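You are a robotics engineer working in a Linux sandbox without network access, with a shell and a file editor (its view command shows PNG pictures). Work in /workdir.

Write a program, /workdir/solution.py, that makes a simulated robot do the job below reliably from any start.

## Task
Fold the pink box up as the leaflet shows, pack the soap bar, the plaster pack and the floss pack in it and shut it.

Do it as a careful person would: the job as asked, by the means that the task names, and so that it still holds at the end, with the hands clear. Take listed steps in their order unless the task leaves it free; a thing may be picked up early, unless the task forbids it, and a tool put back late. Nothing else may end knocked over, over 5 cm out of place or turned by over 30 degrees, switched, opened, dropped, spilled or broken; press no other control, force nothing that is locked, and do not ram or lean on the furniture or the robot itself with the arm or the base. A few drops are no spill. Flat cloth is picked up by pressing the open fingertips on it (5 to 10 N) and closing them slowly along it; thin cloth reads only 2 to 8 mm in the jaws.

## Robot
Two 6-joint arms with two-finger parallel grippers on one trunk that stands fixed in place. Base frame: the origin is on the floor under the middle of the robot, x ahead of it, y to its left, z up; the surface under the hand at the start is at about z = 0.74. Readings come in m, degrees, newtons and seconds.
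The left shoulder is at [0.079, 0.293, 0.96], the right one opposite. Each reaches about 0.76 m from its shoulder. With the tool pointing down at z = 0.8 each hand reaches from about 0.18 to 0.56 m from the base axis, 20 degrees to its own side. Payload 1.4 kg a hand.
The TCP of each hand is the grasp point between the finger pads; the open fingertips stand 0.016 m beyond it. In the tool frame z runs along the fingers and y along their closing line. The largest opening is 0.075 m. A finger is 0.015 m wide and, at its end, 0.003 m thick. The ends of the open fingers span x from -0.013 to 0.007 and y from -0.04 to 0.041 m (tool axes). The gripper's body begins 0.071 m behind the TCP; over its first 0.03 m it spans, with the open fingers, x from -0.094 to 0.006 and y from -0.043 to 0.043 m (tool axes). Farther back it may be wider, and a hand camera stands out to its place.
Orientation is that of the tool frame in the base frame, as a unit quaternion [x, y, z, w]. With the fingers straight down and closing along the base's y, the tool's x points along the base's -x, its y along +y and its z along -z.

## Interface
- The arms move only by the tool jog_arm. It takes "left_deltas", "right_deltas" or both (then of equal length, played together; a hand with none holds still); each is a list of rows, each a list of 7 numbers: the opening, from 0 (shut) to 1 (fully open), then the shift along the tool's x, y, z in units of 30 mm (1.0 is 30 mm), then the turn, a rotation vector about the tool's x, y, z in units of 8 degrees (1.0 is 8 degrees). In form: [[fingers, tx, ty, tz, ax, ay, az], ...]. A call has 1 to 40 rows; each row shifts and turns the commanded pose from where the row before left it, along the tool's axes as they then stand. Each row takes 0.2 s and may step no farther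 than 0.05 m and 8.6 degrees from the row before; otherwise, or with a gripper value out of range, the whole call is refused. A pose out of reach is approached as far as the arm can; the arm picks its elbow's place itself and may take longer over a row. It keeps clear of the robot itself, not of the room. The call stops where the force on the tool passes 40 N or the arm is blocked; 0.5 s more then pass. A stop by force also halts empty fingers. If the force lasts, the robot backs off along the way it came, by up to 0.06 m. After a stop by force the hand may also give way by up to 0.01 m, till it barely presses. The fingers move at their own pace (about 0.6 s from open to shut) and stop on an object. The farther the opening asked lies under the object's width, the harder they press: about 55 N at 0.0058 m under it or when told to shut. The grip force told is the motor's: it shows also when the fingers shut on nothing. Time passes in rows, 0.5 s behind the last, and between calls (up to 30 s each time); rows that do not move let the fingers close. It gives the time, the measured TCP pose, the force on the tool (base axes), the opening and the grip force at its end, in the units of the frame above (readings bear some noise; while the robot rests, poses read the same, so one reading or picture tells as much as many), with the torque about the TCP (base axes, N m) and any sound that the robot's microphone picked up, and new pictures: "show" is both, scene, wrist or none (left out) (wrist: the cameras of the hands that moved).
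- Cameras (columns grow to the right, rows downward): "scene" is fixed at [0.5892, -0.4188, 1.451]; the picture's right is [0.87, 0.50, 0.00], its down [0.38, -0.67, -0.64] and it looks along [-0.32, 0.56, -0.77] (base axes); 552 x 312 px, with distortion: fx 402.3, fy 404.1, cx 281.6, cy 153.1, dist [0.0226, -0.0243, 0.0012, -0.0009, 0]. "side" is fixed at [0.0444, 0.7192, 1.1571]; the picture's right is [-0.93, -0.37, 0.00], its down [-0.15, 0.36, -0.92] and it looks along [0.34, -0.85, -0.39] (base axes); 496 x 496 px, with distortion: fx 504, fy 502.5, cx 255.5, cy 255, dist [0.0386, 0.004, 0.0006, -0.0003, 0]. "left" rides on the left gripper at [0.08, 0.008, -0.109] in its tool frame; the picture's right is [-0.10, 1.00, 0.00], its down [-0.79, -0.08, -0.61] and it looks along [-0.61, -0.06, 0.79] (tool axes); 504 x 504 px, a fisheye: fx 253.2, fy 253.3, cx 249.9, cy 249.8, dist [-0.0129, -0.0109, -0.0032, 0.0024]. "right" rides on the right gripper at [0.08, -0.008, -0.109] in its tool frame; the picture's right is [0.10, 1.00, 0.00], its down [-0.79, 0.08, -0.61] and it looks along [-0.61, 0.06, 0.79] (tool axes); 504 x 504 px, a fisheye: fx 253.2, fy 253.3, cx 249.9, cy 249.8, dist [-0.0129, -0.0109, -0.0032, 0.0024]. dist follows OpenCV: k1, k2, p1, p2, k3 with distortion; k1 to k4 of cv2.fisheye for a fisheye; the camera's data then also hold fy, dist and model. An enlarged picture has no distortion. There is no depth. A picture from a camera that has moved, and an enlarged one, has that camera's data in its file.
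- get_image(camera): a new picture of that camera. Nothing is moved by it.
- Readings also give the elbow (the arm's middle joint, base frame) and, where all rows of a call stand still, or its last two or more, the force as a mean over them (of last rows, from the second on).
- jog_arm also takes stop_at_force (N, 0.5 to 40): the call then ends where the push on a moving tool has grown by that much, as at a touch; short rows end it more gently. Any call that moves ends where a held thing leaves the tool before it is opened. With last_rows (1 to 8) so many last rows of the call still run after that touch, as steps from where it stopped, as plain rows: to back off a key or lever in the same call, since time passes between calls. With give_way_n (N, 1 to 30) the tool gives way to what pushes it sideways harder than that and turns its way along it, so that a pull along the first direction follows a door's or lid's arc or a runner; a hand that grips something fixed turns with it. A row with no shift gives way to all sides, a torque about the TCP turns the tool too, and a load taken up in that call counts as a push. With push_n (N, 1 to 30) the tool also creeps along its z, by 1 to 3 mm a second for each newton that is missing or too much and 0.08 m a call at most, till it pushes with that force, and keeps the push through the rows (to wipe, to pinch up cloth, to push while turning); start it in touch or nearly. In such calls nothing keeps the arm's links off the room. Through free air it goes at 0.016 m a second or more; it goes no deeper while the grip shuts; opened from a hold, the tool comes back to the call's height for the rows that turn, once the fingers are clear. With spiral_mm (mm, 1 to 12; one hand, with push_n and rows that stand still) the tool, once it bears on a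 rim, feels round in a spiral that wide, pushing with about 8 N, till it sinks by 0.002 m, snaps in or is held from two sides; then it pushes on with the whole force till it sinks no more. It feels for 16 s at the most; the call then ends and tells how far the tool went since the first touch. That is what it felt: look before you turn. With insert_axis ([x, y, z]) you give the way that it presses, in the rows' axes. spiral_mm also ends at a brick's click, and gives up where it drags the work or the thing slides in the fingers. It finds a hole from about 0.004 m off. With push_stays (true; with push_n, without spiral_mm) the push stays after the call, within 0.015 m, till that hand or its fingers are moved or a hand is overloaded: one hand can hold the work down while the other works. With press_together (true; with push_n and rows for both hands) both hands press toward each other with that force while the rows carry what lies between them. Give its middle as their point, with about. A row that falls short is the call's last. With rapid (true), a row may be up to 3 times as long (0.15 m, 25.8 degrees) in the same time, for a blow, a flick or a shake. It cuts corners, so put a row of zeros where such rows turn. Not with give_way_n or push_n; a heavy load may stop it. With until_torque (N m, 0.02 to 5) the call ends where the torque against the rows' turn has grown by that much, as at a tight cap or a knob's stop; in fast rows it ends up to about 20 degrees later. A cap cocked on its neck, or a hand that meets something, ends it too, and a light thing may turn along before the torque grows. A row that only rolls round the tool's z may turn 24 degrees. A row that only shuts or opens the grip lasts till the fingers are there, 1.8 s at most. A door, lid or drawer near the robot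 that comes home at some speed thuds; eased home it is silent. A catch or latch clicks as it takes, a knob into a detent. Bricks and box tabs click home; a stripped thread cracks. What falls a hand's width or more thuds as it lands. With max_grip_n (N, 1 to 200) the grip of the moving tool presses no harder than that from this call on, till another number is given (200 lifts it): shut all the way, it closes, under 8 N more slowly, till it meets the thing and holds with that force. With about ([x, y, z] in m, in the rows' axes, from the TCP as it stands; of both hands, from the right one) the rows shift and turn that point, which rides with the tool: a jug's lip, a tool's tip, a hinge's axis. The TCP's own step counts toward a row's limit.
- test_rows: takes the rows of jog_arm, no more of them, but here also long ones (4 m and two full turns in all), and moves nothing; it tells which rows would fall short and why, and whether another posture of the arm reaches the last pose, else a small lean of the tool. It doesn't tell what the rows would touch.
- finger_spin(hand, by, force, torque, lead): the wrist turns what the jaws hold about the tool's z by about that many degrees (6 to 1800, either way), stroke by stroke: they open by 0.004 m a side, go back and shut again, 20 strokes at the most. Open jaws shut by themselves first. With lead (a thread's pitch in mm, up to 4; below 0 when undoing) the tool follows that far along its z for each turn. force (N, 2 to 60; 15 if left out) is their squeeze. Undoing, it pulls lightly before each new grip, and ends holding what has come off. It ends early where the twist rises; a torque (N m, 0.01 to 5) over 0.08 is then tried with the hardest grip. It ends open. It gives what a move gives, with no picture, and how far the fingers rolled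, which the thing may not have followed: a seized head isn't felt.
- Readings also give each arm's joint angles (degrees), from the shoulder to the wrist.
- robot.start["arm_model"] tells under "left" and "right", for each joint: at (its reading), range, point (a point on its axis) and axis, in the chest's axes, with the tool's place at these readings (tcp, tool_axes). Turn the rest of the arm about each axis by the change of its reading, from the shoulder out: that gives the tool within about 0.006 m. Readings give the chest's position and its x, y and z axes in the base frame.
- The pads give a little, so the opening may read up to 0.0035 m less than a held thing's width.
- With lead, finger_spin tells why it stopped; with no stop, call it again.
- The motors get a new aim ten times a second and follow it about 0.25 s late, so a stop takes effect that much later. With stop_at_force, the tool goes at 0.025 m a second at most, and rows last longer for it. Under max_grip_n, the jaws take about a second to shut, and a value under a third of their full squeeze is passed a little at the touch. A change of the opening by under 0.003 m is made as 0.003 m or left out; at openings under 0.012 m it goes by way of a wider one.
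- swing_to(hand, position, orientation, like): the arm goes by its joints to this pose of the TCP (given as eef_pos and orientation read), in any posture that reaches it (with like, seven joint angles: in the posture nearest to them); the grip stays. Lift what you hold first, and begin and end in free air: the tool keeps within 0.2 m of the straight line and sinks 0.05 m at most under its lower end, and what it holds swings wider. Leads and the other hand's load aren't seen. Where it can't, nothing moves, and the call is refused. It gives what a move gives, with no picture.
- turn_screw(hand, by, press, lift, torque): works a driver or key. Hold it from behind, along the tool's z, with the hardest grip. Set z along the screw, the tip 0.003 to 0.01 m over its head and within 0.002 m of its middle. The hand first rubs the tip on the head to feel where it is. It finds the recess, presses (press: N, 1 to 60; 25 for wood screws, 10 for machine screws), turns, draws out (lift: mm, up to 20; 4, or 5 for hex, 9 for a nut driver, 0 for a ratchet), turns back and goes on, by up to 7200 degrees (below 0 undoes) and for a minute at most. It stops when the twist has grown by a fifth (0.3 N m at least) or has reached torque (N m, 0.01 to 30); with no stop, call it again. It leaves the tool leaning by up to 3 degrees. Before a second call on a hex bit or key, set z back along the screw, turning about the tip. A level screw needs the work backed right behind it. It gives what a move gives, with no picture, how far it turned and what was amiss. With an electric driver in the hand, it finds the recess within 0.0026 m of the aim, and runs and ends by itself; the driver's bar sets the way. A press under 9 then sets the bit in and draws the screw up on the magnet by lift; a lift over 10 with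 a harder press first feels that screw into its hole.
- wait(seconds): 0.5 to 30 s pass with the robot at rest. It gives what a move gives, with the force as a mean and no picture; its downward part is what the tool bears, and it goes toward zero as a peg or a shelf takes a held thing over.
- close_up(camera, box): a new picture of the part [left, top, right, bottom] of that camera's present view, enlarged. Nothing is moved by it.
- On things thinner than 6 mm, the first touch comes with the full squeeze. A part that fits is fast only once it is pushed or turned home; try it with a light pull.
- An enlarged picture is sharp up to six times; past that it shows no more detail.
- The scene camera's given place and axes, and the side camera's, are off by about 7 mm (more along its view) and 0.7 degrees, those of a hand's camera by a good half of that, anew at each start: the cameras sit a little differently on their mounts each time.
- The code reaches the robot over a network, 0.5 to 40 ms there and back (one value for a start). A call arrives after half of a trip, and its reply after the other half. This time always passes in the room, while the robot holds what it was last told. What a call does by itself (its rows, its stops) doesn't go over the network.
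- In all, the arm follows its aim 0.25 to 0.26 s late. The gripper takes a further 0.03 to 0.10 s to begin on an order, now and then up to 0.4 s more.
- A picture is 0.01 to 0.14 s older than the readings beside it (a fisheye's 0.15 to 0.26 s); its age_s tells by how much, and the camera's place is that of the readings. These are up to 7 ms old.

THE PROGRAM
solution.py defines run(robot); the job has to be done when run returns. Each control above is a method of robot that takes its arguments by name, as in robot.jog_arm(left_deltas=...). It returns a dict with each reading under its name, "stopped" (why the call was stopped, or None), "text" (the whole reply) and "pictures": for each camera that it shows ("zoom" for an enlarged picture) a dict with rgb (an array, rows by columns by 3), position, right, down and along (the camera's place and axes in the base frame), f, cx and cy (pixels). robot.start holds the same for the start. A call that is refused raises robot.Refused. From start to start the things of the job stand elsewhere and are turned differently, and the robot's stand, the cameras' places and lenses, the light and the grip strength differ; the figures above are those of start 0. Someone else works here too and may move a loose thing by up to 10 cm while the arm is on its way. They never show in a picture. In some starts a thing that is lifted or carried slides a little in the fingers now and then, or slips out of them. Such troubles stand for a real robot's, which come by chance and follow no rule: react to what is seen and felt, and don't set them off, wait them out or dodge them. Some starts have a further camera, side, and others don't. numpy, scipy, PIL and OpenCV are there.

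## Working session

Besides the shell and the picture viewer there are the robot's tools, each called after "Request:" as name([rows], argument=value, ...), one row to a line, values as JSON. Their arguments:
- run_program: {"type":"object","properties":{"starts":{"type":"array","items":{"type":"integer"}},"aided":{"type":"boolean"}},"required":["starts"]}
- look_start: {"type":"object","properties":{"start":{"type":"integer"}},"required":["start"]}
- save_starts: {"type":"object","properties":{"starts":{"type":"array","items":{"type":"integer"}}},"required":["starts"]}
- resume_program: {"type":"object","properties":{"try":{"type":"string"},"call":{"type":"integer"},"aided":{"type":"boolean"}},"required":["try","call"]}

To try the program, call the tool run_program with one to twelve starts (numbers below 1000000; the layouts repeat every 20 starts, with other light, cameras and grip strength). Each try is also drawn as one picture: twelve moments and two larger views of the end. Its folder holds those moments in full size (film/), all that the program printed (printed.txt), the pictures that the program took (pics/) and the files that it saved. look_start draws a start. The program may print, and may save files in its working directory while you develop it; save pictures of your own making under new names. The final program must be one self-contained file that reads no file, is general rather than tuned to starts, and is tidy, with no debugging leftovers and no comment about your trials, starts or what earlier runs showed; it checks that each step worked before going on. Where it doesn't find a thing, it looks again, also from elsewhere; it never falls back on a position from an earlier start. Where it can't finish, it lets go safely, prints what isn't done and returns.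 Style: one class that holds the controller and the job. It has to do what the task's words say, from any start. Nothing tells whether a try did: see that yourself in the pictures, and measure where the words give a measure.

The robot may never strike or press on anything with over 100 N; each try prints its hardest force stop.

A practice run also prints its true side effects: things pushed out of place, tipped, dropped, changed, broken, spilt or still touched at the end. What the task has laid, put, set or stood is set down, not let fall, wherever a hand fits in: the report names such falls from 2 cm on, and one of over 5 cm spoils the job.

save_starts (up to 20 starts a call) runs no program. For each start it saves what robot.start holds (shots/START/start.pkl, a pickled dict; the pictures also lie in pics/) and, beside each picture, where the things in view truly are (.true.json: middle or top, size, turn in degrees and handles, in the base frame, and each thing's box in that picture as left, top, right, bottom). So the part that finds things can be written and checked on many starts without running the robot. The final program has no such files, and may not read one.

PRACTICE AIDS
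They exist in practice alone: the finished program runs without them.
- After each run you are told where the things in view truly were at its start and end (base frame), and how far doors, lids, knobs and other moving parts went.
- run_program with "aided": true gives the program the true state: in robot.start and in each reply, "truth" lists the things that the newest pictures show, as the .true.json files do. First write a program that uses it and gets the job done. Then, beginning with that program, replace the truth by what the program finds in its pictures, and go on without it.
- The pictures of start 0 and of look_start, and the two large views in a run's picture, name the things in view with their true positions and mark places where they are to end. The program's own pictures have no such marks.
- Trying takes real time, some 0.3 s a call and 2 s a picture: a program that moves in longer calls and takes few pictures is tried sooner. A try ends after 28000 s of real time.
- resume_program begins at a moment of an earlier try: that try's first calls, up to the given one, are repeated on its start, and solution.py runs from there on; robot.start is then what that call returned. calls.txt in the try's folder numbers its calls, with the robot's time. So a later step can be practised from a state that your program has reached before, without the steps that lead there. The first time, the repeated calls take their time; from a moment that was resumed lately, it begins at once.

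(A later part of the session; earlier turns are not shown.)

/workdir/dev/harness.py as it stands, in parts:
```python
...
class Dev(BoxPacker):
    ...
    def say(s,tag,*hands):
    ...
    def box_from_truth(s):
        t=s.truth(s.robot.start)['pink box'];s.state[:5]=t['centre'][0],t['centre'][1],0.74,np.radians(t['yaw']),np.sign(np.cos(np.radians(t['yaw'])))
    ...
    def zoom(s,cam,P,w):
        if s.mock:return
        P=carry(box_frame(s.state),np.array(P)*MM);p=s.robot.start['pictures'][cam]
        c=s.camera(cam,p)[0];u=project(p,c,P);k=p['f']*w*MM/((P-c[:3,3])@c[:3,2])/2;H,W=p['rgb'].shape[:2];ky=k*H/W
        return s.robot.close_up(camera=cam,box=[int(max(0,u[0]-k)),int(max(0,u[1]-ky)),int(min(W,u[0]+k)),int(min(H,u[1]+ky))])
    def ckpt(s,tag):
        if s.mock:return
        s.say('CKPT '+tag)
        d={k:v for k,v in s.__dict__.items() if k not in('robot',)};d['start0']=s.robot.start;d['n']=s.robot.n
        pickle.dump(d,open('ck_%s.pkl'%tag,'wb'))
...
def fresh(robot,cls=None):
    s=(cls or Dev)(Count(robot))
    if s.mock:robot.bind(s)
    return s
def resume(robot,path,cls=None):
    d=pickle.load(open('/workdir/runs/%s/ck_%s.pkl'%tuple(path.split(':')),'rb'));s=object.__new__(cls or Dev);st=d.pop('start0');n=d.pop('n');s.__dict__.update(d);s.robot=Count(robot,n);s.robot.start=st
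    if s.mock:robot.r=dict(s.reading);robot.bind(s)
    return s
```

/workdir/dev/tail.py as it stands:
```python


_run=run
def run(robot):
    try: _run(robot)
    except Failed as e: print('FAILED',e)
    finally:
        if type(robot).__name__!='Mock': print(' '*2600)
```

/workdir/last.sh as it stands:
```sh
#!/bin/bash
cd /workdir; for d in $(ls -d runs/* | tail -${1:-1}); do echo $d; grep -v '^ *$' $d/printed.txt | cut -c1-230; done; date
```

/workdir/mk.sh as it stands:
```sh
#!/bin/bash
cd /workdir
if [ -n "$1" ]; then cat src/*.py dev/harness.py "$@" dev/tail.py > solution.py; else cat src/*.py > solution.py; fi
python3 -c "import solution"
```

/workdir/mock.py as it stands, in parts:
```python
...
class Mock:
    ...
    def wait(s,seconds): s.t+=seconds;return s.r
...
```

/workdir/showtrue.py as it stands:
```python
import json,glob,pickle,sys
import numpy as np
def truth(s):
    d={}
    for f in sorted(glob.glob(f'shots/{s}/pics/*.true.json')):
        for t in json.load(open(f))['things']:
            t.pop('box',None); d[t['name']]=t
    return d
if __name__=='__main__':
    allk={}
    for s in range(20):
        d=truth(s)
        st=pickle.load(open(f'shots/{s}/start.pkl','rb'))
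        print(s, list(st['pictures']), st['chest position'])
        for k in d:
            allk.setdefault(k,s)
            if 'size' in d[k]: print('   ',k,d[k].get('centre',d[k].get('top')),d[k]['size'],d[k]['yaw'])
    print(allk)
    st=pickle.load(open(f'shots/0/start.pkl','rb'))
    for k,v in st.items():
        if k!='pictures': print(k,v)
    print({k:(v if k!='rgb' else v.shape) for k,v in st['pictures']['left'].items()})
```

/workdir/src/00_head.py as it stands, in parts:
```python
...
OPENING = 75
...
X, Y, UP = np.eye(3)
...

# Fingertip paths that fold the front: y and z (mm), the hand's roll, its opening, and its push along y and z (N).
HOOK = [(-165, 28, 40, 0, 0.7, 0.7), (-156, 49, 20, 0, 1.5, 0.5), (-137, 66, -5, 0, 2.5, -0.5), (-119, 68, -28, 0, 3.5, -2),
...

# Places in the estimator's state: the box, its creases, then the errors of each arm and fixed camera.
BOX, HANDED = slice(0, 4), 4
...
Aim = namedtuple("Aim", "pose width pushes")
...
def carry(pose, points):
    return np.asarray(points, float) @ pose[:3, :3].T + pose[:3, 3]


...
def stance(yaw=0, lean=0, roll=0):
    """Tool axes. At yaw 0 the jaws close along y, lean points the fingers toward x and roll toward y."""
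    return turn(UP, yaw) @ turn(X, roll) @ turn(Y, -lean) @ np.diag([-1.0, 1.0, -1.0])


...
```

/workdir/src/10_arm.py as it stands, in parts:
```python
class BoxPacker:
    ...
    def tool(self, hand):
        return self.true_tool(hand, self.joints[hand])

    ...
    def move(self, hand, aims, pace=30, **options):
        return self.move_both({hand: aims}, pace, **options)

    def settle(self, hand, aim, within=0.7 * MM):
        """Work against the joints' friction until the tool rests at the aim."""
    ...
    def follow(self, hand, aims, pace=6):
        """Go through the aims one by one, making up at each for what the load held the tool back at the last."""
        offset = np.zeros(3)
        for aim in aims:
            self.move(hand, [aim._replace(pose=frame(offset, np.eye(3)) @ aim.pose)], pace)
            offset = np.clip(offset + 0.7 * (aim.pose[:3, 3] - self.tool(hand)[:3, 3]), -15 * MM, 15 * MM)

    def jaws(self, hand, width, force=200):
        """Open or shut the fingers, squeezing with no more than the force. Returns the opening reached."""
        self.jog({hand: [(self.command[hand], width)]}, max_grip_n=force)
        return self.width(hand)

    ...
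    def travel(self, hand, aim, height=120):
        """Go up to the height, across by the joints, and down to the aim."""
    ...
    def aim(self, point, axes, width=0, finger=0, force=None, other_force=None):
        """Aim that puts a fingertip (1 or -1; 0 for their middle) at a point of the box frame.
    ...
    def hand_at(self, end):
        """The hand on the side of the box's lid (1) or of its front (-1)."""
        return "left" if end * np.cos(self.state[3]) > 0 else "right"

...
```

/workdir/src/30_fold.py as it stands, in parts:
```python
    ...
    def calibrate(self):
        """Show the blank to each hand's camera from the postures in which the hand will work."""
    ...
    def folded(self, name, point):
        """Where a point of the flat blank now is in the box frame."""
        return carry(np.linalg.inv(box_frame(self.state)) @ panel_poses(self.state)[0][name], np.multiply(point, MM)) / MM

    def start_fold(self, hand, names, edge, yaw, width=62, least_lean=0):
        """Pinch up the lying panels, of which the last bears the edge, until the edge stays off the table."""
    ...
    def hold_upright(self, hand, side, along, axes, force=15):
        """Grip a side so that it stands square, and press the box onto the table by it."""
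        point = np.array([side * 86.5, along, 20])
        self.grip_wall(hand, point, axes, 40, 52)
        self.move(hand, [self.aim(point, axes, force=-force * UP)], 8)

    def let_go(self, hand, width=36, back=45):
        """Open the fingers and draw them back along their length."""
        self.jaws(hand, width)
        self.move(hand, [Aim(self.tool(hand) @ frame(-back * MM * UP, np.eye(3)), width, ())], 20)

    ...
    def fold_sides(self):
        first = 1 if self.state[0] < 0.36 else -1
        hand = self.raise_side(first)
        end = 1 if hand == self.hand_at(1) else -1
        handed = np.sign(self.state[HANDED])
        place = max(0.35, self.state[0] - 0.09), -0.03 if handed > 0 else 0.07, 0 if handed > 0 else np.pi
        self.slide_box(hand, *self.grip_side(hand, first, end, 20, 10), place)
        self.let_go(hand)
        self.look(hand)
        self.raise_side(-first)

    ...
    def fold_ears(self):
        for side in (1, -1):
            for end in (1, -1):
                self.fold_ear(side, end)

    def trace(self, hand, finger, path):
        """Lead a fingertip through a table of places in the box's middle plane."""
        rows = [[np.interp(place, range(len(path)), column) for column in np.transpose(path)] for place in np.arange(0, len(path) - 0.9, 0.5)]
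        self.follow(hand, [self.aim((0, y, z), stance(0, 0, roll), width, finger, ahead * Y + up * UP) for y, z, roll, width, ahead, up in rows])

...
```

View /workdir/pics/m.png

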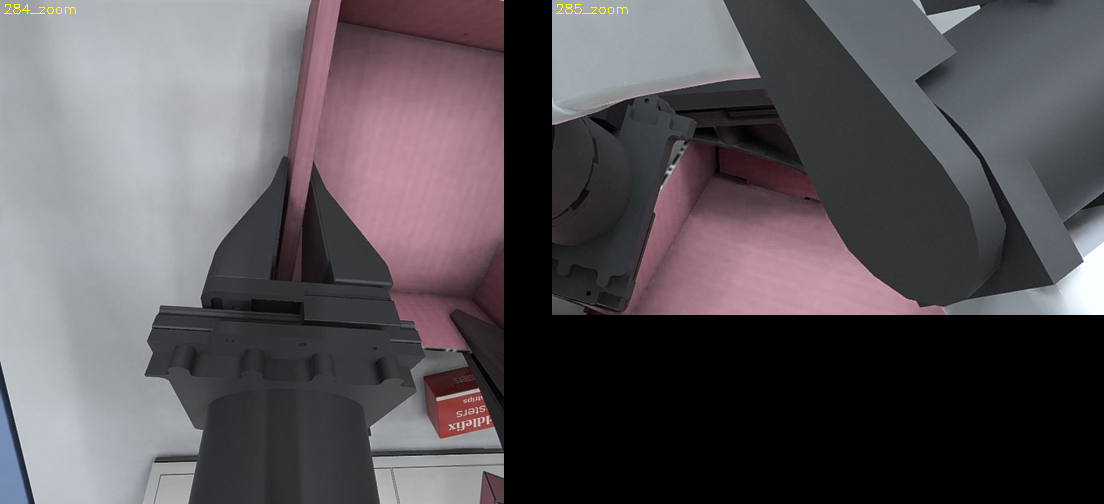

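```bash
cd /workdir && python3 - <<'E'
p='src/00_head.py';s=open(p).read()
a=s.index('# Fingertip paths');b=s.index('# Places in the estimator')
s=s[:a]+'''# Fingertip paths that fold the front: y and z (mm), the hand's lean and roll, its opening, and its push along y and z (N).
HOOK = [(-165, 28, 0, 40, 0, 0.7, 0.7), (-156, 49, 0, 20, 0, 1.5, 0.5), (-137, 66, 0, -5, 0, 2.5, -0.5), (-119, 68, 0, -28, 0, 3.5, -2),
        (-103, 61, 0, -28, 0, 3.5, -2.5), (-97, 57, 0, -25, 0, 3, -3)]
ROLL = [(-150, 5, 0, 55, 75, 0, 0), (-128, 6, 0, 55, 75, 0.5, 1), (-119, 18, 0, 56, 75, 1.5, 2.5), (-111, 27, 0, 58, 75, 2, 2),
        (-101, 33, 0, 58, 75, 3, 1.5), (-90, 37, 0, 58, 75, 3.5, 0), (-80, 37, 0, 58, 75, 4, -1.5), (-80, 35, 0, 52, 56, 4, -3),
        (-80, 35, 0, 26, 46, 4, -5), (-80, 33, -4, 11, 39, 4, -7), (-81, 30, -12, 3, 32, 3, -7), (-82, 27, -20, 2, 23, 1.5, -5),
        (-83, 25, -24, 1, 14, 0, -4)]

'''+s[b:]
open(p,'w').write(s)
p='src/30_fold.py';s=open(p).read()
a=s.index('    def trace')
s=s[:a]+'''    def trace(self, hand, finger, x, path):
        """Lead a fingertip through a table of places in a plane across the front wall."""
        rows = [[np.interp(place, range(len(path)), column) for column in np.transpose(path)] for place in np.arange(0, len(path) - 0.9, 0.5)]
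        self.follow(hand, [self.aim((x, y, z), stance(0, lean, roll), width, finger, ahead * Y + up * UP)
                           for y, z, lean, roll, width, ahead, up in rows])

    def hook_inner_wall(self, hand, x=-18):
        """Get under the inner wall's edge and push it over, leaning on the edge so that the front wall stays low."""
        edge = self.folded("inner wall", (x, -184.2, 0))[1]
        scoop = stance(0, 0, 40)
        start = self.aim((x, edge - 10, 5), scoop)
        self.travel(hand, start, 70)
        self.settle(hand, start)
        self.move(hand, [self.aim((x, edge - 8, 2), scoop, force=-UP), self.aim((x, edge + 11, 3), scoop, force=Y)], 6)
        self.trace(hand, 1, x, HOOK)
        self.wait(2)
        self.move(hand, [self.aim((x, y, z), stance(0, 0, -15)) for y, z in ((-125, 66), (-155, 70), (-165, 100))], 10)

    def roll_front(self, hand, x=-58):
        """Keep the front wall up with one finger, and press the inner wall over the ears with the other."""
        y, z, _, roll = ROLL[0][:4]
        self.move(hand, [self.aim((x, y - 20, z + up), stance(0, 0, roll), OPENING, -1) for up in (70, 5)])
        self.trace(hand, -1, x, ROLL)

    def fold_front(self):
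        roller, holder = self.hand_at(-1), self.hand_at(1)
        self.start_fold(roller, ["wall top", "inner wall"], np.array([0, -184.2, 0]), 0, 69, 20)
        self.hold_upright(holder, -1, 45, stance(-90, 34, 3), 20)
        self.hook_inner_wall(roller)
        self.roll_front(roller)
'''
s=s.replace("max(0.35, self.state[0] - 0.09)","max(0.365, self.state[0] - 0.09)")
open(p,'w').write(s)
E
cat > dev/a1.py <<'E'
def run(robot):
    s=fresh(robot);s.box_from_truth();s.cheat=True
    s.calibrate();s.ckpt('cal');s.fold_sides();s.ckpt('sides');s.fold_ears();s.ckpt('ears')
    roller, holder = s.hand_at(-1), s.hand_at(1)
    s.start_fold(roller, ["wall top", "inner wall"], np.array([0, -184.2, 0]), 0, 69, 20);s.ckpt('pinched');s.verbose=2
    s.hold_upright(holder, -1, 45, stance(-90, 34, 3), 20);s.hook_inner_wall(roller);s.ckpt('hooked');s.finger=-1
    s.roll_front(roller);s.ckpt('rolled')
E
./mk.sh dev/a1.py; python3 mock.py 8
```

```text
start 8
  near: t=64 press_on: hands / rightroot-1 15
  near: t=124 overfold: hands / leftroot1 10
  near: t=80 raise_side: hands / rightroot-1 15
  near: t=80 park: hands / rightmid-1 21
  near: t=95 pinch_lift: floss pack / righttip-1 1
  near: t=123 overfold: floss pack / righttip-1 -5
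  near: t=200 fold_ear: hands / leftroot1 14
  near: t=228 pinch_lift: far front ear / rightmid1 2
  near: t=251 hook_inner_wall: hands / rightbody 24
  near: t=262 roll_front: inner wall / rightmid-1 1
  near: t=277 roll_front: hands / leftroot1 26
  near: t=280 roll_front: far front ear / rightroot-1 -1
  near: t=280 roll_front: near front ear / rightmid-1 1
  mock time 280
```

```bash
cd /workdir && cat showtrue.py; python3 - <<'E'
from showtrue import truth
import numpy as np
for n in range(20):
    T=truth(n);b=T['pink box']
    print(n,'box',np.round(b['centre'][:2],3),b['yaw'],*['%s(%.3f %.3f %d)'%(k[:2],*T[k]['centre'][:2],T[k]['yaw']) for k in('soap bar','plaster pack','floss pack') if k in T],[k for k in T if not k.startswith('pink') and k not in('soap bar','plaster pack','floss pack')])
E
```

```text
import json,glob,pickle,sys
import numpy as np
def truth(s):
    d={}
    for f in sorted(glob.glob(f'shots/{s}/pics/*.true.json')):
        for t in json.load(open(f))['things']:
            t.pop('box',None); d[t['name']]=t
    return d
if __name__=='__main__':
    allk={}
    for s in range(20):
        d=truth(s)
        st=pickle.load(open(f'shots/{s}/start.pkl','rb'))
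        print(s, list(st['pictures']), st['chest position'])
        for k in d:
            allk.setdefault(k,s)
            if 'size' in d[k]: print('   ',k,d[k].get('centre',d[k].get('top')),d[k]['size'],d[k]['yaw'])
    print(allk)
    st=pickle.load(open(f'shots/0/start.pkl','rb'))
    for k,v in st.items():
        if k!='pictures': print(k,v)
    print({k:(v if k!='rgb' else v.shape) for k,v in st['pictures']['left'].items()})
0 box [ 0.306 -0.026] 0.0 so(0.489 0.173 87) pl(0.505 -0.013 -90) fl(0.500 -0.121 -112) []
1 box [0.3   0.032] 161.0 so(0.501 0.209 -96) pl(0.493 -0.046 -54) fl(0.444 -0.157 -81) []
2 box [ 0.304 -0.175] 6.0 so(0.504 0.048 -94) pl(0.500 -0.296 111) fl(0.489 -0.121 -79) []
3 box [0.285 0.048] -9.0 so(0.502 0.144 -87) pl(0.475 -0.045 -83) fl(0.430 -0.157 -116) []
4 box [ 0.481 -0.008] 10.0 so(0.652 0.114 -86) pl(0.661 0.000 -90) fl(0.661 -0.110 -88) []
5 box [ 0.329 -0.015] 7.0 so(0.549 0.208 98) pl(0.529 0.059 -75) fl(0.548 -0.097 -102) []
6 box [0.288 0.081] 23.0 so(0.502 0.191 -96) pl(0.505 0.039 -98) fl(0.453 -0.120 -66) []
7 box [0.272 0.03 ] 17.0 so(0.498 0.164 -96) pl(0.497 0.064 -101) fl(0.455 -0.178 -124) []
8 box [0.388 0.067] -7.0 so(0.600 0.198 -83) pl(0.589 0.036 -93) fl(0.520 -0.118 55) []
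9 box [ 0.413 -0.05 ] 0.0 so(0.602 0.194 -98) pl(0.596 0.064 -96) fl(0.607 -0.034 -93) []
10 box [ 0.356 -0.039] 28.0 so(0.549 0.044 -102) pl(0.561 -0.100 -90) fl(0.492 -0.272 1) []
11 box [0.471 0.019] 14.0 so(0.650 0.125 -75) pl(0.661 -0.050 -90) fl(0.617 -0.254 51) []
12 box [ 0.296 -0.041] -4.0 so(0.505 0.155 -89) pl(0.479 0.058 -95) fl(0.494 -0.128 -88) []
13 box [ 0.444 -0.187] 15.0 so(0.650 0.018 -101) pl(0.644 0.134 22) fl(0.633 -0.109 -99) ['teal t-shirt']
14 box [ 0.302 -0.099] -3.0 so(0.496 0.018 -110) pl(0.500 -0.128 -101) fl(0.496 -0.240 -105) []
15 box [ 0.427 -0.083] 4.0 so(0.649 0.071 -92) pl(0.625 -0.111 -117) fl(0.577 -0.261 -77) []
16 box [0.351 0.019] 18.0 so(0.552 0.071 -108) pl(0.556 -0.090 -88) fl(0.468 -0.211 -110) []
17 box [ 0.322 -0.004] 10.0 so(0.502 0.074 -99) pl(0.510 -0.026 -94) fl(0.470 -0.231 -68) []
18 box [0.352 0.038] 6.0 so(0.553 0.132 -90) pl(0.556 0.004 -99) fl(0.537 -0.106 -109) []
19 box [0.319 0.059] 11.0 so(0.499 0.205 111) pl(0.512 0.072 -91) fl(0.508 -0.044 -74) []
```

```bash
cd /workdir && python3 mock.py 9
```

```text
start 9
  near: t=65 press_on: hands / rightroot-1 15
  near: t=124 overfold: hands / leftroot1 10
  near: t=81 raise_side: hands / rightroot-1 15
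  near: t=137 park: hands / rightmid1 21
  near: t=201 fold_ear: hands / leftroot1 14
  near: t=217 pinch_lift: far front ear / rightmid1 2
  near: t=252 hook_inner_wall: hands / rightbody 24
  near: t=262 roll_front: inner wall / rightmid-1 1
  near: t=277 roll_front: hands / leftroot1 26
  near: t=280 roll_front: far front ear / rightroot-1 -1
  near: t=280 roll_front: near front ear / rightmid-1 1
  mock time 281
```

Request:
run_program(starts=[9], aided=true)

```text
start 9: the program ran to its end; ended at 362 s after 208 calls; force stops 0; side effects: postbox front is still touched; postbox inner is still touched; postbox left side is still touched; picture: runs/033_start9/film.png
truly, at the start (base frame, m): pink box middle [0.413, -0.05, 0.741], turned 0.0 degrees; soap bar middle [0.602, 0.194, 0.75], turned -98.0 degrees; pink box inside top [0.413, -0.048, 0.743], turned 0.0 degrees; plaster pack middle [0.596, 0.064, 0.749], turned -96.0 degrees; floss pack middle [0.607, -0.034, 0.749], turned -93.0 degrees; pink box left lid wing middle [0.312, 0.16, 0.741], turned to 0.0 degrees (shut 90.0, open 0.0); pink box left side middle [0.302, -0.05, 0.741], turned to 0.0 degrees (shut 90.0, open 0.0); pink box lid middle [0.413, 0.157, 0.741], turned to 0.0 degrees (shut 90.0, open 0.0); pink box left front ear middle [0.302, -0.158, 0.741], turned to -0.0 degrees (shut 90.0, open 0.0); pink box lid flap middle [0.412, 0.254, 0.741], turned to 0.0 degrees (shut 90.0, open 0.0); pink box front wall middle [0.413, -0.156, 0.741], turned to -0.0 degrees (shut 90.0, open 0.0); pink box back wall middle [0.413, 0.056, 0.741], turned to -0.0 degrees (shut 90.0, open 0.0); pink box left back ear middle [0.302, 0.056, 0.741], turned to 0.0 degrees (shut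 90.0, open 0.0); pink box wall top middle [0.413, -0.184, 0.741], turned to -0.0 degrees (shut 90.0, open 0.0); pink box inner wall middle [0.413, -0.212, 0.741], turned to 0.0 degrees (shut 90.0, open 0.0); pink box right lid wing middle [0.513, 0.161, 0.741], turned to 0.0 degrees (shut 90.0, open 0.0)
truly, at the end (base frame, m): pink box middle [0.365, -0.037, 0.741], turned -2.0 degrees; soap bar middle [0.602, 0.194, 0.75], turned -98.0 degrees; pink box inside top [0.365, -0.036, 0.743], turned -2.0 degrees; plaster pack middle [0.596, 0.064, 0.749], turned -96.0 degrees; floss pack middle [0.607, -0.034, 0.749], turned -93.0 degrees; pink box left front ear middle [0.304, -0.114, 0.768], turned to 89.9 degrees (shut 90.0, open 0.0); pink box left back ear middle [0.307, 0.044, 0.767], turned to 88.1 degrees (shut 90.0, open 0.0); pink box wall top middle [0.362, -0.117, 0.794], turned to 30.9 degrees (shut 90.0, open 0.0); pink box left side middle [0.277, -0.035, 0.766], turned to 86.9 degrees (shut 90.0, open 0.0); pink box inner wall middle [0.363, -0.105, 0.774], turned to 125.1 degrees (shut 90.0, open 0.0); pink box front wall middle [0.362, -0.119, 0.766], turned to 90.4 degrees (shut 90.0, open 0.0); pink box back wall middle [0.368, 0.069, 0.741], turned to 0.0 degrees (shut 90.0, open 0.0); pink box right front ear middle [0.421, -0.117, 0.768], turned to 89.9 degrees (shut 90.0, open 0.0); pink box right back ear middle [0.428, 0.04, 0.768], turned to 87.5 degrees (shut 90.0, open 0.0); pink box left lid wing middle [0.271, 0.176, 0.742], turned to 0.0 degrees (shut 90.0, open 0.0); pink box right side middle [0.453, -0.04, 0.766], turned to 86.5 degrees (shut 90.0, open 0.0)
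truly, parts that move: pink box left lid wing turns from 90 (shut) to 0 (open) degrees: 0 at the start, 0 to 0 on the way, 0 at the end; pink box left side turns from 90 (shut) to 0 (open) degrees: 0 at the start, 0 to 138.5 on the way, 86.9 at the end; pink box lid turns from 90 (shut) to 0 (open) degrees: 0 at the start, 0 to 0.1 on the way, -0 at the end; pink box left front ear turns from 90 (shut) to 0 (open) degrees: -0 at the start, -7.6 to 167.3 on the way, 89.9 at the end; pink box lid flap turns from 90 (shut) to 0 (open) degrees: 0 at the start, 0 to 0 on the way, 0 at the end; pink box front wall turns from 90 (shut) to 0 (open) degrees: -0 at the start, -0.1 to 90.8 on the way, 90.4 at the end; pink box back wall turns from 90 (shut) to 0 (open) degrees: -0 at the start, -0.2 to 0.1 on the way, 0 at the end; pink box left back ear turns from 90 (shut) to 0 (open) degrees: 0 at the start, -7.6 to 162.3 on the way, 88.1 at the end
```

```bash
cd /workdir && ./last.sh
```

```text
runs/033_start9
   look #4 left calibrate: err[-2.8  4.3  0. ] -0.5 hand[-3.9  8.8 -5.4]
   look #6 left calibrate: err[-3.7  3.5  0. ] 0.3 hand[ 0.  -0.1 -0.1]
   look #8 left calibrate: err[-5.1  4.6  0. ] -0.2 hand[ 0.3  2.9 -1.6]
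   look #10 left calibrate: err[-6.2  4.3  0. ] -0.2 hand[0.4 0.8 1.8]
   look #12 left calibrate: err[-5.6  2.8  0. ] -0.1 hand[ 2.1 -0.7 -0.1]
   look #15 right calibrate: err[2.4 8.8 0. ] 1.0 hand[-0.8 11.1  3.7]
   look #17 right calibrate: err[1.8 8.6 0. ] 0.8 hand[-1.1  0.7  0.6]
   look #19 right calibrate: err[1.4 8.2 0. ] 0.7 hand[-0.1 -1.1 -0.6]
   look #21 right calibrate: err[2.2 8.4 0. ] 0.9 hand[ 1.1 -0.7 -0.8]
   look #23 right calibrate: err[2.5 8.7 0. ] 1.0 hand[ 0.3  1.3 -0.4]
 38.7 #24 CKPT cal: box(413 -50 0.0 t0) 
   look #26 right pinch_lift: err[2.9 8.4 0. ] 1.1 hand[-0.1 -0.1  1. ]
   look #37 right start_fold: err[2.4 8.  0. ] 1.0 hand[-0.3 -0.6 -0.6]
   look #41 right overfold: err[2.4 7.3 0. ] 0.9 hand[-0.8 -0.7  0. ]
   look #46 right raise_side: err[1.6 8.6 0. ] 1.3 hand[-0.1 -0.1 -0.3]
   look #55 right fold_sides: err[0.9 7.  0. ] 0.8 hand[-0.8 -0.9 -1.1]
   look #57 right pinch_lift: err[1.4 6.9 0. ] 0.6 hand[-0.9  0.2 -0.6]
   look #70 right start_fold: err[2.5 6.5 0. ] 0.5 hand[ 0.2 -0.   0. ]
   look #74 right overfold: err[2.7 6.6 0. ] 0.5 hand[0.4 0.3 1.1]
   look #79 right raise_side: err[2.2 5.4 0. ] 1.3 fb+2 hand[ 0.4 -0.1 -0.1]
158.9 #80 CKPT sides: box(361 -38 -2.0 t0) FS78 NS79 ff-1 fb-1
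   look #93 left fold_ear: err[2.8 6.  0. ] 0.5 fb-11 hand[ 1.1 -0.7  1.2]
   look #105 right fold_ear: err[2.2 7.  0. ] 0.7 ff-5 fb+9 hand[-0.1 -0.   0.1]
   look #117 left fold_ear: err[-0.4  6.7  0. ] 1.1 nb-8 hand[-1.9  1.5 -0.3]
   look #129 right fold_ear: err[1.3 7.8 0. ] 0.5 nf-2 nb+3 hand[-1.  -0.1  0.3]
247.6 #129 CKPT ears: box(366 -38 -1.0 t0) FS79 NS80 ff92 nf96 fb88 nb90
   look #131 right pinch_lift: err[1.7 7.6 0. ] 0.5 fb-2 hand[-0.7  0.5  0.2]
   look #144 right start_fold: err[3.  6.2 0. ] 0.3 WT+3 IW-4 hand[1.  0.3 0.2]
   look #146 right pinch_lift: err[2.6 6.4 0. ] 0.5 hand[ 0.7 -0.1  1. ]
   look #159 right start_fold: err[1.9 6.7 0. ] 0.5 WT+5 IW-5 hand[ 0.1  0.1 -0.2]
300.5 #159 CKPT pinched: box(361 -39 -2.0 t0) FS79 NS80 ff92 nf95 fb88 nb90 WT2 IW20
302.4 #160 grip_wall: L[-88.2  67.4  54.2] w52.4 F[0 1 0] box(361 -39 -2.0 t0) FS79 NS80 ff92 nf95 fb88 nb90 WT2 IW20
303.6 #161 grip_wall: L[-87.6  47.2  19.8] w52.4 F[0 1 0] box(361 -39 -2.0 t0) FS78 NS80 ff92 nf95 fb88 nb88 WT2 IW20
304.3 #162 grip_wall: L[-85.9  43.9  20.5] w52.4 F[-1  1  0] box(361 -39 -2.0 t0) FS78 NS80 ff92 nf95 fb88 nb88 WT2 IW20
306.6 #163 jaws: L[-85.4  42.3  20.3] w2.3 F[1 1 1] box(365 -40 -2.0 t0) FS78 NS86 ff92 nf95 fb88 nb88 WT2 IW20
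309.9 #164 hold_upright: L[-92.   49.7  15.3] w2.3 F[-1 -1 21] box(364 -39 -2.0 t0) FS78 NS87 ff92 nf95 fb88 nb88 WT2 IW20
312.7 #165 hook_inner_wall: R[ -16.9 -192.7    7.2] w0.0 F[1 0 0] box(364 -39 -2.0 t0) FS78 NS87 ff92 nf95 fb88 nb88 WT2 IW20
313.4 #166 hook_inner_wall: R[ -17.2 -192.1    5.1] w0.0 F[1 0 0] box(364 -39 -2.0 t0) FS78 NS87 ff92 nf95 fb88 nb88 WT2 IW20
314.2 #167 hook_inner_wall: R[ -17.7 -191.3    4.2] w0.0 F[ 0 -1 -1] box(364 -39 -2.0 t0) FS78 NS87 ff92 nf95 fb88 nb88 WT2 IW20
314.9 #168 hook_inner_wall: R[ -19.  -191.1    4.3] w0.0 F[1 0 0] box(364 -39 -2.0 t0) FS78 NS87 ff92 nf95 fb88 nb88 WT2 IW20
316.6 #169 hook_inner_wall: R[ -20.4 -172.4    4.8] w0.0 F[ 0 -2  0] box(364 -39 -2.0 t0) FS78 NS87 ff92 nf95 fb88 nb88 WT2 IW20
318.2 #170 hook_inner_wall: R[ -19.9 -166.8   28.1] w0.0 F[ 0  0 -2] box(364 -39 -2.0 t0) FS78 NS87 ff92 nf95 fb88 nb88 FW9 WT6 IW26
319.3 #171 hook_inner_wall: R[ -19.7 -160.8   38.1] w0.0 F[-1 -1 -1] box(364 -39 -2.0 t0) FS78 NS87 ff92 nf95 fb88 nb88 FW12 WT9 IW32
320.5 #172 hook_inner_wall: R[ -19.3 -156.    48.3] w0.0 F[ 1 -2 -1] box(364 -39 -2.0 t0) FS78 NS87 ff92 nf95 fb88 nb88 FW18 WT10 IW34
321.7 #173 hook_inner_wall: R[ -18.9 -146.7   58.8] w0.0 F[ 0 -3  0] box(364 -39 -2.0 t0) FS78 NS87 ff92 nf95 fb88 nb88 FW24 WT12 IW38
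322.8 #174 hook_inner_wall: R[ -19.  -136.2   68. ] w0.0 F[-2 -3  0] box(364 -39 -2.0 t0) FS78 NS87 ff92 nf95 fb88 nb88 FW32 WT13 IW41
323.9 #175 hook_inner_wall: R[ -19.1 -126.8   68.9] w0.0 F[-2 -4  3] box(364 -39 -2.0 t0) FS78 NS87 ff92 nf95 fb88 nb88 FW31 WT16 IW53
325.1 #176 hook_inner_wall: R[ -18.8 -112.3   64.7] w0.0 F[-3 -3  3] box(364 -39 -2.0 t0) FS78 NS87 ff92 nf95 fb88 nb88 FW31 WT16 IW75
325.8 #177 hook_inner_wall: R[ -19.  -108.7   62.4] w0.0 F[-3 -4  2] box(364 -39 -2.0 t0) FS78 NS87 ff92 nf95 fb88 nb88 FW31 WT16 IW80
326.7 #178 hook_inner_wall: R[ -18.8 -104.9   60.2] w0.0 F[-2 -3  2] box(364 -39 -2.0 t0) FS78 NS87 ff92 nf95 fb88 nb88 FW31 WT16 IW86
327.5 #179 hook_inner_wall: R[ -18.3 -102.2   57.6] w0.0 F[-1 -3  2] box(364 -39 -2.0 t0) FS78 NS87 ff92 nf95 fb88 nb88 FW30 WT16 IW93
328.2 #180 hook_inner_wall: R[-16.6 -97.8  56.1] w0.0 F[-1 -2  1] box(364 -38 -2.0 t0) FS78 NS87 ff92 nf95 fb88 nb88 FW29 WT15 IW100
334.1 #182 hook_inner_wall: R[ -20.  -167.5  100.7] w0.0 F[-1  0 -1] box(364 -38 -2.0 t0) FS78 NS87 ff92 nf95 fb88 nb88 FW14 WT4 IW55
334.1 #182 CKPT hooked: box(364 -38 -2.0 t0) FS78 NS87 ff92 nf95 fb88 nb88 FW14 WT4 IW55
337.0 #183 roll_front: R[ -59.1 -171.9   13.9] w74.7 F[0 0 0] box(364 -38 -2.0 t0) FS78 NS87 ff92 nf95 fb88 nb88 FW14 WT4 IW55
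338.3 #184 roll_front: R[ -57.4 -153.     6.7] w74.7 F[0 0 0] box(364 -38 -2.0 t0) FS78 NS87 ff92 nf95 fb88 nb88 FW14 WT4 IW55
339.5 #185 roll_front: R[ -59.6 -138.2    6.7] w74.7 F[1 0 0] box(364 -38 -2.0 t0) FS78 NS87 ff92 nf95 fb88 nb88 FW14 WT4 IW55
340.6 #186 roll_front: R[ -58.2 -126.1    9.5] w74.7 F[ 0 -1  1] box(364 -38 -2.0 t0) FS78 NS87 ff92 nf95 fb88 nb88 FW14 WT4 IW55
341.5 #187 roll_front: R[ -58.1 -123.1   11.9] w74.7 F[ 0 -2  0] box(364 -38 -2.0 t0) FS78 NS87 ff92 nf95 fb88 nb88 FW18 WT4 IW55
342.6 #188 roll_front: R[ -58.4 -117.9   19. ] w75.0 F[ 1 -2 -1] box(364 -38 -2.0 t0) FS78 NS87 ff92 nf95 fb88 nb88 FW26 WT4 IW55
343.3 #189 roll_front: R[ -58.5 -115.7   20.3] w75.0 F[-1 -4 -1] box(364 -38 -2.0 t0) FS78 NS87 ff92 nf95 fb88 nb88 FW29 WT4 IW55
344.2 #190 roll_front: R[ -58.4 -112.9   22.6] w75.0 F[ 0 -4 -1] box(364 -38 -2.0 t0) FS78 NS87 ff92 nf95 fb88 nb88 FW32 WT4 IW55
345.2 #191 roll_front: R[ -58.1 -108.7   27.1] w75.0 F[ 0 -5  0] box(364 -38 -2.0 t0) FS78 NS87 ff92 nf95 fb88 nb88 FW41 WT4 IW55
346.1 #192 roll_front: R[ -58.2 -100.8   33.8] w75.0 F[ 1 -3 -2] box(364 -38 -2.0 t0) FS78 NS87 ff92 nf95 fb88 nb88 FW57 WT4 IW55
346.8 #193 roll_front: R[-58.1 -95.3  36.3] w75.0 F[ 0 -4 -2] box(364 -38 -2.0 t0) FS78 NS87 ff92 nf95 fb88 nb88 FW67 WT4 IW55
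347.7 #194 roll_front: R[-58.1 -89.1  37.9] w75.0 F[ 0 -4 -2] box(365 -38 -2.0 t0) FS78 NS87 ff92 nf95 fb88 nb88 FW77 WT4 IW55
348.4 #195 roll_front: R[-58.1 -84.1  37.9] w75.0 F[ 0 -3 -1] box(365 -38 -2.0 t0) FS78 NS87 ff92 nf95 fb88 nb88 FW85 WT4 IW55
349.1 #196 roll_front: R[-57.6 -80.5  36. ] w75.0 F[-2 -3  2] box(365 -38 -2.0 t0) FS78 NS87 ff92 nf95 fb88 nb88 FW91 WT4 IW55
350.1 #197 roll_front: R[-58.3 -80.8  33. ] w65.3 F[-1 -3  0] box(365 -38 -2.0 t0) FS78 NS87 ff92 nf96 fb88 nb88 FW90 WT4 IW55
350.8 #198 roll_front: R[-58.1 -80.7  33.4] w56.4 F[ 0 -2  0] box(365 -38 -2.0 t0) FS78 NS87 ff92 nf96 fb88 nb88 FW91 WT5 IW57
351.7 #199 roll_front: R[-57.4 -80.3  34.2] w51.1 F[ 0 -3  0] box(365 -38 -2.0 t0) FS78 NS87 ff92 nf96 fb88 nb88 FW91 WT8 IW73
352.7 #200 roll_front: R[-57.8 -79.7  35.9] w45.8 F[ 0 -4  3] box(365 -38 -2.0 t0) FS79 NS87 ff92 nf99 fb88 nb88 FW91 WT10 IW85
353.6 #201 roll_front: R[-58.4 -79.9  38.5] w43.0 F[-2 -5  5] box(365 -38 -2.0 t0) FS79 NS87 ff91 nf97 fb88 nb88 FW91 WT9 IW91
354.5 #202 roll_front: R[-58.6 -79.1  39.7] w39.8 F[-2 -7 10] box(365 -37 -2.0 t0) FS80 NS87 ff91 nf96 fb88 nb88 FW91 WT10 IW97
355.5 #203 roll_front: R[-58.6 -79.4  40. ] w37.5 F[-2 -6 14] box(365 -37 -2.0 t0) FS81 NS87 ff91 nf96 fb88 nb88 FW91 WT10 IW102
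356.6 #204 roll_front: R[-58.5 -80.2  39.4] w34.5 F[ 1 -5 16] box(365 -37 -2.0 t0) FS82 NS87 ff91 nf96 fb88 nb88 FW91 WT12 IW108
357.5 #205 roll_front: R[-58.7 -80.7  38.6] w29.7 F[-1 -4 18] box(365 -37 -2.0 t0) FS83 NS87 ff90 nf94 fb88 nb88 FW90 WT14 IW113
359.0 #206 roll_front: R[-58.4 -81.3  39.1] w23.9 F[ 2 -1 16] box(365 -37 -2.0 t0) FS84 NS87 ff90 nf92 fb88 nb88 FW90 WT18 IW117
360.4 #207 roll_front: R[-58.4 -81.5  39.1] w19.8 F[ 1 -1 15] box(365 -37 -2.0 t0) FS85 NS87 ff90 nf90 fb88 nb88 FW90 WT24 IW120
361.8 #208 roll_front: R[-58.3 -81.9  38.4] w15.2 F[ 1  1 13] box(365 -37 -2.0 t0) FS86 NS87 ff90 nf90 fb88 nb88 FW90 WT31 IW125
361.8 #208 CKPT rolled: box(365 -37 -2.0 t0) FS86 NS87 ff90 nf90 fb88 nb88 FW90 WT31 IW125
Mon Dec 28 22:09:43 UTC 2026
```

```bash
cd /workdir
cat > dev/a2.py <<'E'
def run(robot):
    s=resume(robot,'033_start9:rolled');s.verbose=2;s.finger=-1;h='right'
    for f,w in ((10,20),(15,20),(20,18),(25,16),(30,14),(34,14)):
        s.move(h,[s.aim((-58,-83,22),stance(0,-24,1),w,-1,-f*UP)],8)
    s.jaws(h,0,12);s.wait(1);s.say('w',h)
    s.zoom('right',(0,-80,20),200);s.zoom('scene',(0,-80,20),300);s.move(h,[Aim(s.tool(h),0,())]);s.let_go('right',30,60)
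E
./mk.sh dev/a2.py; python3 mock.py 9
```

```text
start 9
  near: t=0 run: far front ear / rightbody -12
  near: t=7 run: near front ear / rightmid1 -1
  near: t=5 jaws: far front ear / rightbody -2
  near: t=5 jaws: near front ear / rightmid1 -1
  mock time 9
```

Request:
resume_program(try="033_start9", call=208, aided=true)

```text
start 9: the program ran to its end; ended at 377 s after 13 calls; force stops 0; side effects: postbox roll is still touched; postbox inner is still touched; postbox left side is still touched; picture: runs/034_start9/film.png
truly, at the start (base frame, m): pink box middle [0.413, -0.05, 0.741], turned 0.0 degrees; soap bar middle [0.602, 0.194, 0.75], turned -98.0 degrees; pink box inside top [0.413, -0.048, 0.743], turned 0.0 degrees; plaster pack middle [0.596, 0.064, 0.749], turned -96.0 degrees; floss pack middle [0.607, -0.034, 0.749], turned -93.0 degrees; pink box left lid wing middle [0.312, 0.16, 0.741], turned to 0.0 degrees (shut 90.0, open 0.0); pink box left side middle [0.302, -0.05, 0.741], turned to 0.0 degrees (shut 90.0, open 0.0); pink box lid middle [0.413, 0.157, 0.741], turned to 0.0 degrees (shut 90.0, open 0.0); pink box left front ear middle [0.302, -0.158, 0.741], turned to -0.0 degrees (shut 90.0, open 0.0); pink box lid flap middle [0.412, 0.254, 0.741], turned to 0.0 degrees (shut 90.0, open 0.0); pink box front wall middle [0.413, -0.156, 0.741], turned to -0.0 degrees (shut 90.0, open 0.0); pink box back wall middle [0.413, 0.056, 0.741], turned to -0.0 degrees (shut 90.0, open 0.0); pink box left back ear middle [0.302, 0.056, 0.741], turned to 0.0 degrees (shut 90.0, open 0.0); pink box wall top middle [0.413, -0.184, 0.741], turned to -0.0 degrees (shut 90.0, open 0.0); pink box inner wall middle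 [0.413, -0.212, 0.741], turned to 0.0 degrees (shut 90.0, open 0.0); pink box right lid wing middle [0.513, 0.161, 0.741], turned to 0.0 degrees (shut 90.0, open 0.0)
truly, at the end (base frame, m): pink box middle [0.37, -0.037, 0.743], turned -1.0 degrees; soap bar middle [0.602, 0.194, 0.75], turned -98.0 degrees; pink box inside top [0.37, -0.035, 0.744], turned -1.0 degrees; plaster pack middle [0.596, 0.064, 0.749], turned -96.0 degrees; floss pack middle [0.607, -0.034, 0.749], turned -93.0 degrees; pink box wall top middle [0.37, -0.122, 0.795], turned to 33.2 degrees (shut 90.0, open 0.0); pink box inner wall middle [0.37, -0.098, 0.791], turned to 81.8 degrees (shut 90.0, open 0.0); pink box left back ear middle [0.311, 0.043, 0.768], turned to 88.1 degrees (shut 90.0, open 0.0); pink box front wall middle [0.369, -0.121, 0.768], turned to 83.1 degrees (shut 90.0, open 0.0); pink box left front ear middle [0.311, -0.114, 0.77], turned to 89.5 degrees (shut 90.0, open 0.0); pink box left side middle [0.282, -0.036, 0.767], turned to 86.1 degrees (shut 90.0, open 0.0); pink box right front ear middle [0.43, -0.116, 0.771], turned to 88.5 degrees (shut 90.0, open 0.0); pink box back wall middle [0.372, 0.069, 0.742], turned to 0.6 degrees (shut 90.0, open 0.0); pink box right side middle [0.46, -0.038, 0.767], turned to 83.9 degrees (shut 90.0, open 0.0); pink box right back ear middle [0.433, 0.042, 0.769], turned to 87.5 degrees (shut 90.0, open 0.0); pink box left lid wing middle [0.272, 0.175, 0.742], turned to 0.9 degrees (shut 90.0, open 0.0)
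truly, parts that move: pink box left lid wing turns from 90 (shut) to 0 (open) degrees: 0 at the start, 0 to 0.9 on the way, 0.9 at the end; pink box left side turns from 90 (shut) to 0 (open) degrees: 0 at the start, 0 to 138.5 on the way, 86.1 at the end; pink box lid turns from 90 (shut) to 0 (open) degrees: 0 at the start, 0 to 0.1 on the way, -0 at the end; pink box left front ear turns from 90 (shut) to 0 (open) degrees: -0 at the start, -7.6 to 167.3 on the way, 89.5 at the end; pink box lid flap turns from 90 (shut) to 0 (open) degrees: 0 at the start, 0 to 0 on the way, 0 at the end; pink box front wall turns from 90 (shut) to 0 (open) degrees: -0 at the start, -0.1 to 90.8 on the way, 83.1 at the end; pink box back wall turns from 90 (shut) to 0 (open) degrees: -0 at the start, -0.4 to 0.6 on the way, 0.6 at the end; pink box left back ear turns from 90 (shut) to 0 (open) degrees: 0 at the start, -7.6 to 162.3 on the way, 88.1 at the end
```

```bash
cd /workdir && ./last.sh
```

```text
runs/034_start9
363.3 #209 run: R[-53.6 -82.4  19.7] w20.2 F[-3 -1 10] box(365 -37 -2.0 t0) FS87 NS87 ff90 nf90 fb88 nb88 FW90 WT37 IW124
364.7 #210 run: R[-54.9 -84.3  23.4] w20.0 F[0 1 1] box(365 -40 -2.0 t1) FS87 NS87 ff90 nf90 fb88 nb88 FW90 WT39 IW123 stopped in row 3 (right hand): the held thing left the tool; the commanded pose is now the measured one
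367.3 #211 run: R[-38.4 -79.9   9.2] w17.3 F[-10  -2  23] box(372 -33 0.0 t0) FS88 NS87 ff90 nf90 fb88 nb88 FW90 WT48 IW121
368.9 #212 run: R[-33.6 -81.7   5.3] w15.4 F[-8 -1 27] box(374 -31 1.0 t0) FS88 NS88 ff90 nf90 fb88 nb88 FW90 WT56 IW120
370.0 #213 run: R[-32.8 -81.5   4.6] w15.4 F[-6 -1 32] box(374 -31 1.0 t0) FS88 NS88 ff90 nf90 fb88 nb88 FW90 WT56 IW120
371.0 #214 run: R[-33.9 -82.4   1.9] w15.4 F[-9 -2 36] box(374 -31 1.0 t0) FS88 NS88 ff90 nf90 fb88 nb88 FW90 WT56 IW120
371.9 #215 jaws: R[-34.  -79.1   1.3] w12.0 F[-9 -2 37] box(374 -31 1.0 t0) FS88 NS88 ff90 nf90 fb88 nb88 FW90 WT57 IW119
373.4 #216 w: R[-33.9 -79.1   1.4] w12.0 F[-8 -1 36] box(374 -31 1.0 t0) FS88 NS88 ff90 nf90 fb88 nb88 FW90 WT57 IW119
374.8 #219 run: R[-35.3 -78.9   7.3] w12.0 F[-4  0  6] box(374 -31 1.0 t0) FS88 NS88 ff90 nf90 fb88 nb88 FW90 WT57 IW120
375.7 #220 jaws: R[-34.8 -88.9   8.1] w29.9 F[-1  0  4] box(373 -31 1.0 t0) FS88 NS88 ff90 nf90 fb88 nb88 FW90 WT52 IW117
377.1 #221 let_go: R[-20.5 -88.1  56.7] w30.1 F[ 1  0 -1] box(370 -37 -1.0 t1) FS84 NS86 ff88 nf90 fb88 nb88 FW83 WT33 IW82 nw1
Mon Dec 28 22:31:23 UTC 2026
```

```bash
cd /workdir && cat > dev/a2.py <<'E'
def run(robot):
    s=resume(robot,'033_start9:rolled');s.verbose=2;s.finger=-1;h='right'
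    def palm(z,f,w,lean=-27):
        a=s.aim((-62,-83,z),stance(0,lean,1),w,-1)
        return a._replace(pushes=[(-f*UP,carry(a.pose,[-0.09,0,-0.068]))])
    s.follow(h,[s.aim((-60,-83,24),stance(0,-24,1),20,-1,-6*UP),palm(20,4,20),palm(18,6,16)])
    for f,w in ((10,14),(16,14),(22,14),(28,14),(34,14)):
        s.move(h,[palm(16,f,w)],8)
    s.jaws(h,0,12);s.wait(1);s.say('w',h)
    s.zoom('right',(0,-80,20),200);s.zoom('scene',(0,-80,20),300);s.move(h,[Aim(s.tool(h),0,())]);s.let_go('right',30,60)
E
./mk.sh dev/a2.py; python3 mock.py 9
```

```text
start 9
  near: t=0 run: far front ear / rightbody -13
  near: t=8 run: near front ear / rightmid1 -2
  near: t=7 jaws: far front ear / rightbody -9
  near: t=7 jaws: near front ear / rightmid1 -2
  near: t=10 let_go: far front ear / rightbody -0
  mock time 11
```

Request:
resume_program(try="033_start9", call=208, aided=true)

```text
start 9: the program ran to its end; ended at 379 s after 15 calls; force stops 1, the hardest at 42 N; side effects: postbox inner is still touched; postbox left side is still touched; picture: runs/035_start9/film.png
truly, at the start (base frame, m): pink box middle [0.413, -0.05, 0.741], turned 0.0 degrees; soap bar middle [0.602, 0.194, 0.75], turned -98.0 degrees; pink box inside top [0.413, -0.048, 0.743], turned 0.0 degrees; plaster pack middle [0.596, 0.064, 0.749], turned -96.0 degrees; floss pack middle [0.607, -0.034, 0.749], turned -93.0 degrees; pink box left lid wing middle [0.312, 0.16, 0.741], turned to 0.0 degrees (shut 90.0, open 0.0); pink box left side middle [0.302, -0.05, 0.741], turned to 0.0 degrees (shut 90.0, open 0.0); pink box lid middle [0.413, 0.157, 0.741], turned to 0.0 degrees (shut 90.0, open 0.0); pink box left front ear middle [0.302, -0.158, 0.741],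 turned to -0.0 degrees (shut 90.0, open 0.0); pink box lid flap middle [0.412, 0.254, 0.741], turned to 0.0 degrees (shut 90.0, open 0.0); pink box front wall middle [0.413, -0.156, 0.741], turned to -0.0 degrees (shut 90.0, open 0.0); pink box back wall middle [0.413, 0.056, 0.741], turned to -0.0 degrees (shut 90.0, open 0.0); pink box left back ear middle [0.302, 0.056, 0.741], turned to 0.0 degrees (shut 90.0, open 0.0); pink box wall top middle [0.413, -0.184, 0.741], turned to -0.0 degrees (shut 90.0, open 0.0); pink box inner wall middle [0.413, -0.212, 0.741], turned to 0.0 degrees (shut 90.0, open 0.0); pink box right lid wing middle [0.513, 0.161, 0.741], turned to 0.0 degrees (shut 90.0, open 0.0)
truly, at the end (base frame, m): pink box middle [0.368, -0.04, 0.743], turned -1.0 degrees; soap bar middle [0.602, 0.194, 0.75], turned -98.0 degrees; pink box inside top [0.368, -0.039, 0.745], turned -1.0 degrees; plaster pack middle [0.596, 0.064, 0.749], turned -96.0 degrees; floss pack middle [0.607, -0.034, 0.749], turned -93.0 degrees; pink box left back ear middle [0.31, 0.04, 0.768], turned to 88.1 degrees (shut 90.0, open 0.0); pink box inner wall middle [0.367, -0.12, 0.798], turned to 73.0 degrees (shut 90.0, open 0.0); pink box left side middle [0.28, -0.038, 0.768], turned to 86.2 degrees (shut 90.0, open 0.0); pink box left front ear middle [0.308, -0.117, 0.771], turned to 89.1 degrees (shut 90.0, open 0.0); pink box wall top middle [0.366, -0.145, 0.791], turned to 35.1 degrees (shut 90.0, open 0.0); pink box front wall middle [0.367, -0.134, 0.766], turned to 61.0 degrees (shut 90.0, open 0.0); pink box back wall middle [0.371, 0.066, 0.742], turned to 0.5 degrees (shut 90.0, open 0.0); pink box right front ear middle [0.428, -0.121, 0.772], turned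 to 85.8 degrees (shut 90.0, open 0.0); pink box right back ear middle [0.433, 0.038, 0.77], turned to 87.5 degrees (shut 90.0, open 0.0); pink box right side middle [0.459, -0.042, 0.767], turned to 81.5 degrees (shut 90.0, open 0.0); pink box left lid wing middle [0.272, 0.172, 0.742], turned to 0.0 degrees (shut 90.0, open 0.0)
truly, parts that move: pink box left lid wing turns from 90 (shut) to 0 (open) degrees: 0 at the start, 0 to 0 on the way, 0 at the end; pink box left side turns from 90 (shut) to 0 (open) degrees: 0 at the start, 0 to 88.2 on the way, 86.2 at the end; pink box lid turns from 90 (shut) to 0 (open) degrees: 0 at the start, 0 to 0 on the way, 0 at the end; pink box left front ear turns from 90 (shut) to 0 (open) degrees: -0 at the start, -0 to 90.2 on the way, 89.1 at the end; pink box lid flap turns from 90 (shut) to 0 (open) degrees: 0 at the start, 0 to 0 on the way, 0 at the end; pink box front wall turns from 90 (shut) to 0 (open) degrees: -0 at the start, -0 to 90.5 on the way, 61 at the end; pink box back wall turns from 90 (shut) to 0 (open) degrees: -0 at the start, -0.2 to 0.5 on the way, 0.5 at the end; pink box left back ear turns from 90 (shut) to 0 (open) degrees: 0 at the start, 0 to 88.1 on the way, 88.1 at the end
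```

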